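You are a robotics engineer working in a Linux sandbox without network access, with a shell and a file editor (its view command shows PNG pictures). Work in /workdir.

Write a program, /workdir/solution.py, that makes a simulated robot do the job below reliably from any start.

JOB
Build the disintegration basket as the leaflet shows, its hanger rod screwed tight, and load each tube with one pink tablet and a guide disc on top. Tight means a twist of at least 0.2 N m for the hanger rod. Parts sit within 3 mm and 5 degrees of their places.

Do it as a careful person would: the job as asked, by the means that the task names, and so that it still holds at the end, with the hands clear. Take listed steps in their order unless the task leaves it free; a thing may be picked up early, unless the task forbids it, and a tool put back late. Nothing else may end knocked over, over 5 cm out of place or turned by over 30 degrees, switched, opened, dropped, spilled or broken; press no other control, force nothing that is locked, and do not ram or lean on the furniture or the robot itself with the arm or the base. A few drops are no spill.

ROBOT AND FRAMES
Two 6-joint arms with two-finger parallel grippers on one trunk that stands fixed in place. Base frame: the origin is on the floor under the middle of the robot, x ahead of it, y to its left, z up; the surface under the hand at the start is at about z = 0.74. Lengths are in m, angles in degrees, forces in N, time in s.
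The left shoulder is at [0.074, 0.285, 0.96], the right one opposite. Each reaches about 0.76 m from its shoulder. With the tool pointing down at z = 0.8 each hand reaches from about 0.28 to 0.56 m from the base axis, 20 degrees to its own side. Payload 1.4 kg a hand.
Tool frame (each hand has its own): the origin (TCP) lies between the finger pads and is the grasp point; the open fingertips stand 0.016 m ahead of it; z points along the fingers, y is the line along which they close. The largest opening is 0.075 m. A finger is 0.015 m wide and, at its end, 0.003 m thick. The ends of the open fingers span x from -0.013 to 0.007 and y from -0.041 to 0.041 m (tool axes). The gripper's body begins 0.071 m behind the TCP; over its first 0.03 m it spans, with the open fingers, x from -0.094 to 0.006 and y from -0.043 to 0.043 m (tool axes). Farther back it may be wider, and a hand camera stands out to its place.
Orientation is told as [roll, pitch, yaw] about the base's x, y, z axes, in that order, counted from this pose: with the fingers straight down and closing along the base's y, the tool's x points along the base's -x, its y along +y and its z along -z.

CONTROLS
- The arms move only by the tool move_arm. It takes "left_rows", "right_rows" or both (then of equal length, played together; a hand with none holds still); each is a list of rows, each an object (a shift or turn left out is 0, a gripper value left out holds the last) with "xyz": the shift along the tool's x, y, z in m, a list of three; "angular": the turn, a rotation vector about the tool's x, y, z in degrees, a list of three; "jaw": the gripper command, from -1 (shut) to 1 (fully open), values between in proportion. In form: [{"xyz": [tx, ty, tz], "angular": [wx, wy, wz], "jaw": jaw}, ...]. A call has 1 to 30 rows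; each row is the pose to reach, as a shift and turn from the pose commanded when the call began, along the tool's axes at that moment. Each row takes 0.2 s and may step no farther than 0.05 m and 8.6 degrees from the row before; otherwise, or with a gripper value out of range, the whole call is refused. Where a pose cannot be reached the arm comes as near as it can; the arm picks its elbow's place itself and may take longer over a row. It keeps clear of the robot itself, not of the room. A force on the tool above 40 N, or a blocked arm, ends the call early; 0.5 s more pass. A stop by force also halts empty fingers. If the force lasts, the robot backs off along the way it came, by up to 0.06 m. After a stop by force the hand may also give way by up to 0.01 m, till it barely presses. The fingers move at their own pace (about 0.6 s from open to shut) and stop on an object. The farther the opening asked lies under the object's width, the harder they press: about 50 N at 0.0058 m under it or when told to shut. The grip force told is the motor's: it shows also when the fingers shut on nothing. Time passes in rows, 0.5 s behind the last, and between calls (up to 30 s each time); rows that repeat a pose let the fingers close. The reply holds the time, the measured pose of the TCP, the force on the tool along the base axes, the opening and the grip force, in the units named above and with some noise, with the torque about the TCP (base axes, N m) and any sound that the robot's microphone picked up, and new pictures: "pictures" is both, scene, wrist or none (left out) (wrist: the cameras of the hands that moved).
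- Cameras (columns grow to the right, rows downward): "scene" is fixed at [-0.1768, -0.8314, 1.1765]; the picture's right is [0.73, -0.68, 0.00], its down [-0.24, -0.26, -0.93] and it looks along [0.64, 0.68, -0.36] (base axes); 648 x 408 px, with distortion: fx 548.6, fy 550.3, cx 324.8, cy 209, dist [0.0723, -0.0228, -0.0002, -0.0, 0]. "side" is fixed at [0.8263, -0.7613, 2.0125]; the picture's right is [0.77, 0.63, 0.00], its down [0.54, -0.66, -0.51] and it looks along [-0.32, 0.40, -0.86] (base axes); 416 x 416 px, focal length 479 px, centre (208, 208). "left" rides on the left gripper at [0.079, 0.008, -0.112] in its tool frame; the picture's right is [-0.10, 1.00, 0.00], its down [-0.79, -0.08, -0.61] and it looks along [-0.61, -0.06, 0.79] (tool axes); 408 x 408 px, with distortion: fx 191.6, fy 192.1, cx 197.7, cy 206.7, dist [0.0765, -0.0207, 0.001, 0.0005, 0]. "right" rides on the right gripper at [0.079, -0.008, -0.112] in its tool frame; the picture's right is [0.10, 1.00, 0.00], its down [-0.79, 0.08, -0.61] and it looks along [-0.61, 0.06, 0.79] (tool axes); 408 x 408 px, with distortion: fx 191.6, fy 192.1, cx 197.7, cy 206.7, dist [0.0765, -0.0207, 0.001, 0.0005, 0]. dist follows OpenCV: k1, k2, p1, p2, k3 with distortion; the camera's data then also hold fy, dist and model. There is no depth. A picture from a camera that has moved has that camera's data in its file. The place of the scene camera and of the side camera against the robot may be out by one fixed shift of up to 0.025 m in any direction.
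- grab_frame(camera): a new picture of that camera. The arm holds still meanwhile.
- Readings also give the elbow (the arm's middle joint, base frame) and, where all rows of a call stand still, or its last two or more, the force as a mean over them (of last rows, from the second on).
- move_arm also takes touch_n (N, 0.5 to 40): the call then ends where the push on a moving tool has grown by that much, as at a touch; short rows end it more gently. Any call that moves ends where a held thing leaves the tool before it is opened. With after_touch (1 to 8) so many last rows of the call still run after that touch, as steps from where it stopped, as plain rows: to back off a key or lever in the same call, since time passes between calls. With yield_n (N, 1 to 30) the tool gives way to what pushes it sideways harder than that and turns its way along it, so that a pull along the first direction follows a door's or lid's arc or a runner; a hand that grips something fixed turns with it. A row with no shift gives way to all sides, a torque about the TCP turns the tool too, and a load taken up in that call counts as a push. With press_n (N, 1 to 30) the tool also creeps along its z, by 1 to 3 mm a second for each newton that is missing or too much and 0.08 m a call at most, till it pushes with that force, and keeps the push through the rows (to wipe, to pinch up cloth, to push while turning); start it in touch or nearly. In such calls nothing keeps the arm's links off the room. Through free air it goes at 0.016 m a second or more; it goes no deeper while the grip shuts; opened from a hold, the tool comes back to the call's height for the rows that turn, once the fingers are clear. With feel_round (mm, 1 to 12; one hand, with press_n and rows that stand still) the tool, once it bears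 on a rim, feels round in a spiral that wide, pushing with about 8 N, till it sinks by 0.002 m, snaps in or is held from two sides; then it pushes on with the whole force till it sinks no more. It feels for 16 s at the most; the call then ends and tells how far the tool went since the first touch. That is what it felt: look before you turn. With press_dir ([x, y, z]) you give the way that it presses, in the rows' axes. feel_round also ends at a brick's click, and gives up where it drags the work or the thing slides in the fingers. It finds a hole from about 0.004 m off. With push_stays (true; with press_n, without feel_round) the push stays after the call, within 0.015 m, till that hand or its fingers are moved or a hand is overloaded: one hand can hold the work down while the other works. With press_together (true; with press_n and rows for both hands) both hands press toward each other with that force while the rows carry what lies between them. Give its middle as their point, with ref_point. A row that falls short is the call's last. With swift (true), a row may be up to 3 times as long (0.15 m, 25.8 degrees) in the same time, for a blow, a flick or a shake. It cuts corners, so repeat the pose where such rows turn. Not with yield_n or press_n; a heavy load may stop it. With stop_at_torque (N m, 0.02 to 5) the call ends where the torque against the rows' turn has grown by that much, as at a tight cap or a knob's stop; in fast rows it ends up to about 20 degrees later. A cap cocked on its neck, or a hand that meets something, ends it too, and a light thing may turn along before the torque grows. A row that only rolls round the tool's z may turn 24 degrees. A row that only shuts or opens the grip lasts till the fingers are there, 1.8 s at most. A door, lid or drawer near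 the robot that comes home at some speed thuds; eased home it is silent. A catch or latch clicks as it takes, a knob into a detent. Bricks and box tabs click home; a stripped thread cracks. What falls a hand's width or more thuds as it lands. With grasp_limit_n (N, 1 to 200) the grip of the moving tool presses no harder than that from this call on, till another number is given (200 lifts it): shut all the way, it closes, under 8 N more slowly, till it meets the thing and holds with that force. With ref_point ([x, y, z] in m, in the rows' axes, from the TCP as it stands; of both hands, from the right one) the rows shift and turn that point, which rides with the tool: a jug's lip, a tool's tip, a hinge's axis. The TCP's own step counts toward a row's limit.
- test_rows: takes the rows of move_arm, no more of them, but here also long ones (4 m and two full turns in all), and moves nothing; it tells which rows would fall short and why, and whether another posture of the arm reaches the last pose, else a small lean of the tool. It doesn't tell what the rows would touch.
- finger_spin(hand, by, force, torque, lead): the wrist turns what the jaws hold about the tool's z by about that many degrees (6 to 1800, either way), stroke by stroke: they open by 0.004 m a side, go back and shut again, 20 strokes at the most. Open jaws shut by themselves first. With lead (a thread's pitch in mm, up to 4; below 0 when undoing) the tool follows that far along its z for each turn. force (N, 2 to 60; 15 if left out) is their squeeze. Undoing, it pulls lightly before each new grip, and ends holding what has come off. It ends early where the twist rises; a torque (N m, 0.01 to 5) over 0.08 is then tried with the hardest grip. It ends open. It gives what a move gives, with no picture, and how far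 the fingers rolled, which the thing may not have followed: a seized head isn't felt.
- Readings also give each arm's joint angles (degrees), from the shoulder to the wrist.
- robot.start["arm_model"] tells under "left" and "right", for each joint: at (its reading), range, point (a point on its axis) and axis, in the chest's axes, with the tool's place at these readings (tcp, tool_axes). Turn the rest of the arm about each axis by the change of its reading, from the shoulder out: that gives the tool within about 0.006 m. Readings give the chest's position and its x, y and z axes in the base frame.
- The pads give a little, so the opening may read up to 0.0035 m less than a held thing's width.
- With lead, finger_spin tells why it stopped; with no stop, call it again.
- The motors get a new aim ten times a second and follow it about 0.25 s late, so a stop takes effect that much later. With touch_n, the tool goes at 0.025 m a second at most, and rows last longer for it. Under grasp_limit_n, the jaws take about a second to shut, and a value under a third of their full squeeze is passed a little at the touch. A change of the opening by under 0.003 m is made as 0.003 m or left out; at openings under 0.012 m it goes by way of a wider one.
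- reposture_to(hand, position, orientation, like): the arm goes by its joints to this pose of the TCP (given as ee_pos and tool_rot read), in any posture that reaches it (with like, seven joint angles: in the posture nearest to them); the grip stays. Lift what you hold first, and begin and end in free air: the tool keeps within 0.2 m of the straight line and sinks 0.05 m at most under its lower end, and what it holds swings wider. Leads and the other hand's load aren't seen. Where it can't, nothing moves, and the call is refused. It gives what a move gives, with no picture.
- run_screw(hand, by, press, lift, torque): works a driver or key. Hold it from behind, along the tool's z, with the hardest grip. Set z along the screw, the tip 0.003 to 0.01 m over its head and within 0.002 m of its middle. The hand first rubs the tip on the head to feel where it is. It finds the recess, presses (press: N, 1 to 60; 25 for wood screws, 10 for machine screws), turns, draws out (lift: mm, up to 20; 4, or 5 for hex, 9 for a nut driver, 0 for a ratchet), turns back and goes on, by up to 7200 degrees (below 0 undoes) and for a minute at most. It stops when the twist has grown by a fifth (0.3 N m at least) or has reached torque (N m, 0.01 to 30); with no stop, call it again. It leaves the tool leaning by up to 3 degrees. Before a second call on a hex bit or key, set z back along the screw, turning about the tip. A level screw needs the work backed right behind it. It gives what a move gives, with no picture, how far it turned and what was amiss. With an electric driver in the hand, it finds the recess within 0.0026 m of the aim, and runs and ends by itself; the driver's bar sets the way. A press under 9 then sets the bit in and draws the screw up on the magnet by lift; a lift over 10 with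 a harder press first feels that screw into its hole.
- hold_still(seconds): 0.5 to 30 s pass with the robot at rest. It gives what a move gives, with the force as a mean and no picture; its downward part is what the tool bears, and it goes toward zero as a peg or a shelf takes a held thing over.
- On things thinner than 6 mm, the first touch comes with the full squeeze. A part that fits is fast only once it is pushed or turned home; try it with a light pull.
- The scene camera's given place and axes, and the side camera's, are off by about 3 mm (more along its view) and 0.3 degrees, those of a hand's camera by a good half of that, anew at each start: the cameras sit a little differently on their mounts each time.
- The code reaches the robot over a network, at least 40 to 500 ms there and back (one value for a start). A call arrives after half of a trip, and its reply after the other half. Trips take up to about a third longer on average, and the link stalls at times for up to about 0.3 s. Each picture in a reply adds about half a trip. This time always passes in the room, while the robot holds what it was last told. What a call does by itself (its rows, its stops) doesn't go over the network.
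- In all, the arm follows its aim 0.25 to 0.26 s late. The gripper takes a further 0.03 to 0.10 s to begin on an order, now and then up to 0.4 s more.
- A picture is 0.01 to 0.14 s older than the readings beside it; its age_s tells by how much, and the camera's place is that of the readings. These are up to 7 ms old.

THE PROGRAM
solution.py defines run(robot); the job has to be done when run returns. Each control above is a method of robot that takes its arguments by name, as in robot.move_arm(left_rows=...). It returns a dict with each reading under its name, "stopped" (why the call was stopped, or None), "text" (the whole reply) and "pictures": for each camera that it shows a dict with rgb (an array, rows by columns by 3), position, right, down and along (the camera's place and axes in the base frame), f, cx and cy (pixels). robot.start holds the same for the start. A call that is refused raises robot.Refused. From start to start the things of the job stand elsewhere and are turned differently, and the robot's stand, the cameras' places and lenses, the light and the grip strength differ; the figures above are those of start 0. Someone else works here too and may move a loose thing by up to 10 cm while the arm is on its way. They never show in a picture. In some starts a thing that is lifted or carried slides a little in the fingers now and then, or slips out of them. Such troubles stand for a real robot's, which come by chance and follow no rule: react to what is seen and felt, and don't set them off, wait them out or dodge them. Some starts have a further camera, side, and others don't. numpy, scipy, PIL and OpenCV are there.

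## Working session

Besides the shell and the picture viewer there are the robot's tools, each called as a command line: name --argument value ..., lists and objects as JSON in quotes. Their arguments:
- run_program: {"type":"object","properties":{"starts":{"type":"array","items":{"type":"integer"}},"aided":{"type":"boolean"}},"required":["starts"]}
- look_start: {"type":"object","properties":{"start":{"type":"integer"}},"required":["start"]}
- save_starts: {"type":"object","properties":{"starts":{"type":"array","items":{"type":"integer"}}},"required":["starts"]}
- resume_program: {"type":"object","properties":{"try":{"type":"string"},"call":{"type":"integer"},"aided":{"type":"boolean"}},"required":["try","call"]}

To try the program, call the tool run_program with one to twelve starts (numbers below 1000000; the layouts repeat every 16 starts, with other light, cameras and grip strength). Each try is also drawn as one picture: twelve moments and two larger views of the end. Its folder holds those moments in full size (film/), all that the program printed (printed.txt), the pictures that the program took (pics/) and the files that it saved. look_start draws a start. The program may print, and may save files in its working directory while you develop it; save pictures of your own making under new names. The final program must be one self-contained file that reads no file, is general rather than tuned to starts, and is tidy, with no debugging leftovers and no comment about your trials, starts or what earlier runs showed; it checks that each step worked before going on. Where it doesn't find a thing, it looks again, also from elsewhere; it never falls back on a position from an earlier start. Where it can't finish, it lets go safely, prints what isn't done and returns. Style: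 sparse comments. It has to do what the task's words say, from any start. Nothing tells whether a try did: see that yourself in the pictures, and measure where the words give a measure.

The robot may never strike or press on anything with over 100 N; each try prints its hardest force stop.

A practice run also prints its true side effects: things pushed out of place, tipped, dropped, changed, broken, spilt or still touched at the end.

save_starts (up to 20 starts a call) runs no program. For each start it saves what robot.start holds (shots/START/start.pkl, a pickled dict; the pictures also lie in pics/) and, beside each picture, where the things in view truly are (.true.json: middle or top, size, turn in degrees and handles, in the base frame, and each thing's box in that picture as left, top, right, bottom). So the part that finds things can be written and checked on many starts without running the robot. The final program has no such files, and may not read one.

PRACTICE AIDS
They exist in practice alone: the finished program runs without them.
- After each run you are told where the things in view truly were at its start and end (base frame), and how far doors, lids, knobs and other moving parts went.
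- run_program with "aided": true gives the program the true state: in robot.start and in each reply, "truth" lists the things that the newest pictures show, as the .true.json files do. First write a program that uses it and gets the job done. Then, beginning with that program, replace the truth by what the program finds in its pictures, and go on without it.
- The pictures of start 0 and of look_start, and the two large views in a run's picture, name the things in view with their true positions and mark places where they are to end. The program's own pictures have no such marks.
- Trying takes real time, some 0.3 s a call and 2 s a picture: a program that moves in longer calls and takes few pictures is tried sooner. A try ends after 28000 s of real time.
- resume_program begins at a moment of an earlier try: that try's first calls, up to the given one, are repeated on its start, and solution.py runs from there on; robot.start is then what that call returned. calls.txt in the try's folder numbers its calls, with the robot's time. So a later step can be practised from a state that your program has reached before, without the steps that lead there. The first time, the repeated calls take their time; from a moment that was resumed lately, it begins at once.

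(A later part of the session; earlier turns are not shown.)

```bash
cd /workdir && for r in 009 010 011 012 013 014; do echo $r $(head -c 200 runs/$r*/dbg.txt 2>/dev/null | head -2); done; grep -h "^hop\|^still\|^slow\|^fast\|^step\|^hold" runs/01[0-4]*/dbg.txt runs/01[0-4]*/printed.txt | cut -c1-125 | head -130
```

```text
009
010 go left 2 -0.005 [311. 367. 980.] [15. 7. 97. 76. -0. -0.] go left 2 -0.005 [314. 246. 980.] [-12. 7. 97. 76. -0. 0.]
011 arrive 2.8 aim [0. 0. 0. 0. 0. 0.] read [-0.03 -0.21 0.27 -0.34 0.05 -0.26] hold 3.9 aim [0. 0. 0. 0. 0. 0.] read [-0.14 0. -0.31 0.45 -0.04 -0.27]
012 go left 2 -0.005 [311. 367. 980.] [15. 7. 97. 76. -0. -0.] go left 2 -0.005 [314. 246. 980.] [-12. 7. 97. 76. -0. 0.]
013 station (0, 0.3, 0.93, 0) 0.012 0 hop [ 0.69 -0.68 2.25] lead [ 0.52 -1.1 -0.06] dq [ 0.26 -0.32 -0.16 0.18 0.1 0.06] rot [-0.1 -0.3 0.07] 0.13 [ 0. -0.38 -2.26 2.64 0. 0. ]
014 hop [0.33 0.7 2.74] dq [ 0.24 -0.14 -0.39 0.33 0.33 0.14] [1.2, 0.7, 0.5] 12.7 hop [0.75 0.72 2.93] dq [ 0.22 -0.03 -0.61 0.44 0.34 0.21] [0.5, -0.1, 1.6] 14.8
holder [(np.float64(0.8), 602, -217, 759), (np.float64(0.29), 800, -252, 760), (np.float64(0.22), 399, -58, 759), (np.float64
hold 3.9 aim [0. 0. 0. 0. 0. 0.] read [-0.14  0.   -0.31  0.45 -0.04 -0.27]
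hold 5.0 aim [0. 0. 0. 0. 0. 0.] read [-0.15  0.02 -0.34  0.46 -0.05 -0.28]
hold 6.1 aim [0. 0. 0. 0. 0. 0.] read [-0.14  0.04 -0.36  0.47 -0.04 -0.27]
hold 7.2 aim [0. 0. 0. 0. 0. 0.] read [-0.14  0.03 -0.38  0.49 -0.04 -0.27]
still 9.7 aim [0. 0. 0. 0. 0. 0.] read [-0.12  0.07 -0.44  0.53  0.04 -0.18]
still 12.1 aim [0. 0. 0. 0. 0. 0.] read [-0.12  0.07 -0.46  0.56  0.04 -0.18]
step 13.3 aim [0.3 0.3 0.3 0.3 0.3 0.3] read [ 0.03 -0.1   0.35  0.1  -0.06 -0.15]
hold 15.2 aim [0.3 0.3 0.3 0.3 0.3 0.3] read [ 0.01 -0.    0.23  0.25 -0.01 -0.13]
step 16.4 aim [0.6 0.6 0.6 0.6 0.6 0.6] read [0.48 0.29 0.38 0.5  0.45 0.57]
hold 18.3 aim [0.6 0.6 0.6 0.6 0.6 0.6] read [0.49 0.27 0.43 0.47 0.45 0.58]
step 19.5 aim [0.9 0.9 0.9 0.9 0.9 0.9] read [0.69 0.57 0.59 0.68 0.71 0.64]
hold 21.4 aim [0.9 0.9 0.9 0.9 0.9 0.9] read [0.8  0.53 0.64 0.66 0.71 0.65]
step 22.6 aim [0.6 0.6 0.6 0.6 0.6 0.6] read [0.67 0.56 0.44 0.83 0.69 0.62]
hold 24.5 aim [0.6 0.6 0.6 0.6 0.6 0.6] read [0.65 0.64 0.3  0.99 0.65 0.64]
step 25.6 aim [0.3 0.3 0.3 0.3 0.3 0.3] read [ 0.47  0.49 -0.15  0.91  0.38  0.66]
hold 27.5 aim [0.3 0.3 0.3 0.3 0.3 0.3] read [ 0.49  0.58 -0.27  0.85  0.45  0.57]
step 28.7 aim [0. 0. 0. 0. 0. 0.] read [ 0.42  0.47 -0.25  0.5   0.42  0.45]
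hold 30.6 aim [0. 0. 0. 0. 0. 0.] read [ 0.41  0.45 -0.23  0.49  0.42  0.44]
step 31.7 aim [-0.3 -0.3 -0.3 -0.3 -0.3 -0.3] read [ 0.05 -0.03 -0.18  0.02 -0.27 -0.09]
hold 33.8 aim [-0.3 -0.3 -0.3 -0.3 -0.3 -0.3] read [-0.12 -0.15  0.07 -0.33 -0.24 -0.  ]
hold 36.7 aim [-0.3 -0.3 -0.3 -0.3 -0.3 -0.3] read [-0.12 -0.15  0.05 -0.31 -0.24 -0.  ]
hold 39.6 aim [-0.3 -0.3 -0.3 -0.3 -0.3 -0.3] read [-0.14 -0.16  0.06 -0.32 -0.25 -0.01]
holder [(np.float64(0.8), 602, -217, 758), (np.float64(0.33), 172, 68, 759), (np.float64(0.33), 401, -57, 761), (np.float64(0
hop [0.33 0.7  2.74] dq [ 0.24 -0.14 -0.39  0.33  0.33  0.14] [1.2, 0.7, 0.5] 12.7
hop [0.75 0.72 2.93] dq [ 0.22 -0.03 -0.61  0.44  0.34  0.21] [0.5, -0.1, 1.6] 14.8
hop [-0.    0.71  1.84] dq [ 0.26 -0.01 -0.4   0.4   0.33  0.15] [0.3, 0.3, 0.6] 17.0
hop [-0.8   0.41  1.24] dq [ 0.17 -0.11 -0.11  0.31  0.31  0.07] [1.6, -0.4, 0.4] 19.1
hop [-0.48  0.27  0.34] dq [ 0.15 -0.13  0.13 -0.01  0.31  0.05] [1.7, 0.7, 1.0] 21.2
hop [ 0.49 -0.07  1.53] dq [ 0.11  0.01 -0.36  0.25  0.32  0.1 ] [1.9, 1.0, 0.7] 23.4
hop [ 0.18 -0.07  1.73] dq [ 0.11  0.04 -0.46  0.41  0.32  0.11] [2.0, 0.8, 1.4] 25.6
hop [ 0.01 -0.08  0.73] dq [ 0.16  0.11 -0.34  0.32  0.31  0.06] [1.8, 0.9, 1.5] 27.7
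still [ 0.01 -0.08  0.73] dq [ 0.16  0.11 -0.34  0.32  0.31  0.06] [1.3, 0.0, 0.3] 29.1
still [ 0.01 -0.08  0.63] dq [ 0.16  0.11 -0.31  0.3   0.31  0.06] [1.3, -0.5, 1.2] 30.4
still [-0.09 -0.08  0.63] dq [ 0.16  0.08 -0.27  0.28  0.31  0.06] [2.4, -0.8, 0.7] 31.7
still [-0.09 -0.08  0.63] dq [ 0.16  0.08 -0.27  0.28  0.31  0.06] [1.9, 0.3, -0.3] 33.2
still [-0.08 -0.08  0.63] dq [ 0.16  0.2  -0.45  0.45  0.31  0.06] [2.2, -1.3, 0.5] 34.6
hold [-0.18 -0.08  0.53] dq [ 0.16  0.17 -0.39  0.41  0.31  0.06] [1.4, -0.8, 0.3] 40.5
hold [-0.28 -0.08  0.43] dq [ 0.16  0.14 -0.32  0.37  0.31  0.06] [1.2, -0.9, 0.3] 46.5
hold [-0.38 -0.08  0.43] dq [ 0.15  0.12 -0.28  0.36  0.31  0.05] [1.1, 0.6, 0.7] 52.4
slow [-0.49 -0.24 -0.16] dq [ 0.08  0.09 -0.1   0.21  0.31  0.08] [1.4, 0.7, 1.6] 56.1
slow [ 0.28 -0.26  1.03] dq [ 0.12  0.18 -0.52  0.43  0.3   0.02] [0.7, 0.0, 1.5] 59.9
slow [ 0.24 -0.32  1.53] dq [ 0.07  0.17 -0.61  0.54  0.31  0.07] [-0.6, 0.2, -0.1] 63.6
slow [ 0.11 -0.32  0.63] dq [ 0.17  0.25 -0.53  0.48  0.31  0.07] [1.6, 0.0, 1.0] 67.3
slow [-0.23 -0.31  0.53] dq [ 0.11  0.16 -0.37  0.4   0.32  0.11] [1.6, -0.7, 0.9] 71.1
slow [ 0.59 -0.31  1.13] dq [ 0.11  0.15 -0.49  0.34  0.32  0.11] [0.9, -0.1, 0.0] 74.8
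slow [-0.51 -0.34  0.84] dq [ 0.1   0.08 -0.32  0.43  0.3  -0.  ] [1.5, 0.7, 0.4] 78.6
slow [ 0.58 -0.33  2.13] dq [ 0.12  0.15 -0.71  0.56  0.3   0.02] [1.1, 0.2, 1.1] 82.4
fast [-0.04 -0.32  1.93] dq [ 0.29  0.1  -0.59  0.59  0.32  0.08] [9.1, -1.9, 2.1] 84.1
fast [ 0.05 -0.33  1.23] dq [ 0.14  0.12 -0.46  0.44  0.31  0.04] [1.4, -0.4, 0.3] 85.8
fast [-1.12 -0.31 -1.36] dq [0.09 0.15 0.07 0.17 0.32 0.09] [1.8, -0.7, 0.8] 87.6
fast [-1.33 -0.69 -1.26] dq [0.02 0.1  0.14 0.16 0.3  0.02] [1.6, -0.2, 0.2] 89.3
fast [-0.12 -0.7   0.63] dq [ 0.11  0.08 -0.26  0.28  0.3   0.01] [2.3, -0.5, 2.2] 91.0
fast [-0.51 -0.7   0.34] dq [ 0.1   0.08 -0.21  0.32  0.3  -0.  ] [1.9, -0.5, 1.2] 92.7
fast [ 0.49 -0.7   1.13] dq [ 0.11  0.12 -0.45  0.32  0.3   0.01] [-0.4, -0.5, 1.4] 94.4
fast [-0.37 -0.69  0.43] dq [ 0.14  0.12 -0.29  0.36  0.31  0.04] [1.5, -0.4, 1.5] 96.2
step [-0.37 -0.69  0.93] dq [ 0.14  0.12 -0.4   0.47  0.31  0.04] [2.1, -0.6, 0.7] 97.4
step [-0.43 -0.7   0.74] dq [ 0.11  0.1  -0.33  0.42  0.3   0.01] [1.6, -0.7, 1.6] 98.6
step [-0.41 -0.7   0.23] dq [ 0.09  0.11 -0.23  0.31  0.3  -0.01] [1.9, 0.0, 0.4] 99.7
step [-0.5  -0.68  0.74] dq [ 0.08  0.08 -0.3   0.41  0.31  0.08] [1.9, 0.1, 1.0] 100.8
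step [-0.83 -0.69 -0.06] dq [ 0.26  0.11 -0.16  0.34  0.31  0.05] [-3.2, 0.5, -0.3] 101.9
step [-0.69 -0.69  0.44] dq [ 0.15  0.15 -0.33  0.47  0.31  0.05] [1.2, -0.2, 0.2] 103.0
step [-0.27 -0.68  0.04] dq [ 0.28  0.04 -0.06  0.12  0.31  0.08] [10.7, -2.2, 2.1] 104.2
step [-0.33 -0.68 -0.37] dq [ 0.17  0.24 -0.3   0.35  0.31  0.07] [2.1, 0.1, 1.5] 105.3
step [-0.48 -0.69 -0.17] dq [ 0.13  0.2  -0.28  0.37  0.3   0.03] [2.3, -0.3, 0.4] 106.5
step [-0.48 -0.69  0.13] dq [ 0.13  0.2  -0.35  0.44  0.3   0.03] [-1.1, 0.5, -0.1] 107.6
step [ 0.12 -0.7   0.63] dq [ 0.13  0.13 -0.35  0.31  0.3   0.03] [2.0, -0.5, 0.5] 108.8
step [ 0.12 -0.7   1.13] dq [ 0.13  0.13 -0.46  0.42  0.3   0.03] [0.7, 0.2, -0.1] 110.0
step [ 0.02 -0.7   1.63] dq [ 0.12  0.1  -0.52  0.52  0.3   0.02] [1.2, 0.0, 0.7] 111.1
step [-0.29 -1.11  0.13] dq [-0.03  0.14 -0.25  0.3   0.29 -0.03] [-4.2, 1.0, -1.7] 112.2
step [-0.8  -1.1  -0.16] dq [0.12 0.01 0.02 0.16 0.3  0.02] [10.1, -1.2, 1.9] 113.4
step [-0.88 -1.08  0.04] dq [ 0.1  -0.01  0.01  0.19  0.32  0.1 ] [2.0, -0.2, 0.7] 114.5
stepup [-0.88 -1.08 -0.56] dq [ 0.1  -0.    0.14  0.06  0.32  0.1 ] [2.3, -0.1, 0.8] 115.6
stepup [-0.88 -1.08 -1.06] dq [ 0.1   0.    0.24 -0.05  0.32  0.1 ] [1.6, -0.6, 1.0] 116.7
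stepup [-0.94 -1.08 -1.46] dq [0.07 0.1  0.18 0.01 0.31 0.07] [2.1, -0.3, -0.3] 117.9
stepup [-0.88 -1.1  -2.06] dq [ 0.1   0.01  0.46 -0.27  0.3   0.  ] [-1.8, 0.4, -0.8] 119.0
stepup [-0.15 -1.11 -0.87] dq [ 0.09  0.08  0.08 -0.06  0.3  -0.01] [4.9, -0.5, 1.0] 120.1
stepup [-0.62 -1.09 -1.36] dq [ 0.07  0.07  0.2  -0.08  0.31  0.07] [-1.0, 0.4, -0.9] 121.3
stepup [-0.62 -1.09 -1.86] dq [ 0.07  0.07  0.31 -0.19  0.31  0.07] [-0.5, 0.8, -0.7] 122.5
stepup [-0.52 -1.09 -2.36] dq [ 0.07  0.1   0.38 -0.29  0.31  0.07] [0.1, -0.1, -0.1] 123.6
stepup [-0.56 -1.1  -1.46] dq [ 0.03  0.08  0.2  -0.09  0.3   0.03] [-2.5, 0.2, -2.1] 124.7
stepup [-0.53 -1.11 -2.16] dq [ 0.09  0.1   0.34 -0.25  0.3  -0.01] [-0.8, 0.8, -0.4] 125.9
stepup [ 0.23 -1.1  -0.37] dq [ 0.13  0.17 -0.19  0.11  0.31  0.03] [-1.3, 0.4, -0.6] 127.0
stepup [ 0.03 -1.1  -0.77] dq [ 0.12  0.12 -0.02 -0.01  0.3   0.02] [-2.3, 0.8, -0.9] 128.1
stepup [-0.56 -1.09 -0.36] dq [ 0.04  0.08 -0.03  0.15  0.31  0.04] [-2.1, 0.4, -1.8] 129.3
stepup [-0.49 -1.09 -1.06] dq [0.07 0.1  0.09 0.   0.31 0.07] [-1.4, 0.2, -1.4] 130.5
stepup [-0.15 -1.1  -0.27] dq [ 0.12  0.07 -0.05  0.07  0.3   0.02] [-3.0, 0.6, -1.5] 131.6
stepup [-0.15 -1.1  -0.67] dq [ 0.12  0.07  0.04 -0.02  0.3   0.02] [-1.1, 0.5, -1.8] 132.7
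stepup [-0.52 -1.08 -1.06] dq [ 0.1  -0.02  0.28 -0.16  0.32  0.09] [-1.2, 0.3, -0.7] 133.9
stepup [-0.41 -1.08 -1.56] dq [ 0.08  0.01  0.35 -0.26  0.32  0.08] [-1.7, -0.4, 0.3] 135.0
stepup [-0.6  -1.08 -1.46] dq [ 0.08  0.07  0.23 -0.1   0.31  0.08] [-1.4, 0.6, -0.6] 136.2
stepup [ 0.02 -1.09 -0.57] dq [ 0.08  0.12 -0.05  0.03  0.31  0.08] [-2.2, 0.9, -0.4] 137.3
stepup [ 0.02 -1.09 -0.97] dq [ 0.08  0.12  0.04 -0.06  0.31  0.08] [-1.7, 1.1, -0.6] 138.5
stepup [-0.01 -1.09 -1.37] dq [ 0.26  0.11  0.14 -0.16  0.31  0.06] [-8.3, 1.5, -4.3] 139.6
stepup [ 0.28 -1.08 -0.67] dq [ 0.11  0.07  0.04 -0.12  0.32  0.11] [-1.2, 0.0, -0.3] 140.8
stepup [ 0.11 -1.08 -0.97] dq [ 0.1   0.14  0.   -0.05  0.32  0.09] [-2.3, 0.2, -2.3] 141.9
stepup [ 0.11 -1.08 -1.57] dq [ 0.1   0.14  0.14 -0.18  0.32  0.09] [-2.3, 0.5, -1.2] 143.1
stepup [ 0.33 -1.09 -0.27] dq [ 0.17  0.09 -0.07 -0.02  0.31  0.07] [-2.8, 1.5, -0.5] 144.2
stepup [ 0.33 -1.1   0.53] dq [ 0.02 -0.03 -0.08 -0.    0.3   0.02] [8.6, -1.0, 2.4] 145.4
stepup [-0.28 -1.1  -0.26] dq [0.1  0.04 0.01 0.05 0.3  0.  ] [-1.8, 0.1, -0.7] 146.5
stepup [-0.28 -1.1  -0.76] dq [ 0.1   0.03  0.12 -0.06  0.3   0.  ] [-1.7, -0.3, -1.1] 147.6
stepup [-0.51 -1.08 -0.46] dq [ 0.2   0.09 -0.03  0.14  0.32  0.1 ] [-8.9, 1.5, -3.0] 148.8
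stepup [-0.49 -1.1  -0.66] dq [0.11 0.09 0.01 0.09 0.3  0.01] [-2.4, 0.1, -1.7] 149.9
stepup [-0.96 -1.08 -1.06] dq [0.08 0.08 0.12 0.09 0.31 0.08] [0.0, -0.5, -0.3] 151.1
```

```bash
cd /workdir && ls && wc -l src/*.py && cat build.py && cat src/dev.py
```

```text
build.py
cache.py
dev
e.py
err0.py
fing.py
fite.py
fitk.py
fitp.py
fitp2.py
fitt.py
fr.py
maps.py
mont.py
off.py
pics
runs
shots
solution.py
src
src_bak1
src_bak2
start0
sub.py
t.py
t1.py
t10.py
t11.py
t12.py
t13.py
t14.py
t15.py
t16.py
t17.py
t18.py
t19.py
t2.py
t20.py
t21.py
t22.py
t23.py
t24.py
t25.py
t26.py
t27.py
t28.py
t29.py
t3.py
t30.py
t31.py
t4.py
t5.py
t6.py
t7.py
t8.py
t9.py
up.py
v
   69 src/dev.py
  184 src/p1_base.py
  295 src/p2_view.py
  170 src/p3_arm.py
   85 src/p4_calib.py
  207 src/p5_find.py
  220 src/p6_plan.py
  144 src/p7_site.py
  142 src/p8_hand.py
  206 src/p9_job.py
    6 src/x_1.py
   20 src/x_2.py
   36 src/x_3.py
   36 src/x_4.py
   21 src/x_5.py
   39 src/x_cal.py
   20 src/x_survey.py
 1900 total
import sys,glob,re,base64
# build.py final | dev [x_name] [run:call]
parts=sorted(glob.glob('src/p[0-9]*.py'))
final=sys.argv[1]=='final'
extra=['src/z_run.py'] if final else ['src/dev.py']+['src/'+a+'.py' for a in sys.argv[1:] if a.startswith('x_')]
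s=''.join(open(f).read() for f in parts+extra)
if final: s=''.join(l for l in s.splitlines(True) if not l.rstrip().endswith('#D'))
for a in sys.argv[1:]:
    if ':' in a:
        r,c=a.split(':');f=glob.glob(f'runs/{r}*/st{c}.pkl')[-1]
        s+=f'\nRESUME = ({c}, {base64.b64encode(open(f,"rb").read())!r})\n'
open('solution.py','w').write(s)
compile(s,'solution.py','exec')


# ================================================================ development only
import pickle as _pickle, time as _time, traceback as _tb, io as _io, base64 as _b64, sys as _sys
np.set_printoptions(precision=2, suppress=True, linewidth=200)
_print = print
RESUME = None


class Halt(Exception):
    pass


def print(*a, **k):
    if 'file' in k: return _print(*a, **k)
    with open('dbg.txt', 'a') as f: _print(*a, file=f, **k)


class _P(_pickle.Pickler):
    def persistent_id(s, o):
        if isinstance(o, Logged): return 'robot'
        if isinstance(o, dict) and 'stopped' in o and 'text' in o: return 'reply'
        if isinstance(o, (type, Kind)):
            return next((n for n, v in globals().items() if v is o and n != 'SimpleNamespace'), None)


def undump(data, robot):
    u = _pickle.Unpickler(_io.BytesIO(data))
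    u.persistent_load = lambda n: robot if n == 'robot' else robot.start if n == 'reply' else globals()[n]
    return u.load()


class Logged:
    def __init__(s, robot, first=0):
        s._r = robot; s.start = robot.start; s.Refused = robot.Refused; s.log = [('start', {}, robot.start)]; s.tag = ''; s.first = first

    def __getattr__(s, name):
        def call(**kw):
            rep = getattr(s._r, name)(**kw)
            s.log.append((name, dict(kw, tag=s.tag), dict(rep)))
            return rep
        return call

    @property
    def n(s): return s.first + len(s.log) - 1

    def dump(s, job):
        with open(f'st{s.n}.pkl', 'wb') as f: _P(f).dump(job)
        print('DUMP', s.n)

    def save(s, **extra):
        _pickle.dump(dict(log=s.log, first=s.first, **extra), open('log.pkl', 'wb'))


def main(job):
    job.work()


def run(robot):
    robot = Logged(robot, RESUME[0] if RESUME else 0)
    job = undump(_b64.b64decode(RESUME[1]), robot) if RESUME else Job(robot)
    try:
        main(job)
    except Halt:
        pass
    except Exception:
        _tb.print_exc(file=_sys.stdout)
    robot.dump(job)
    robot.save()
```

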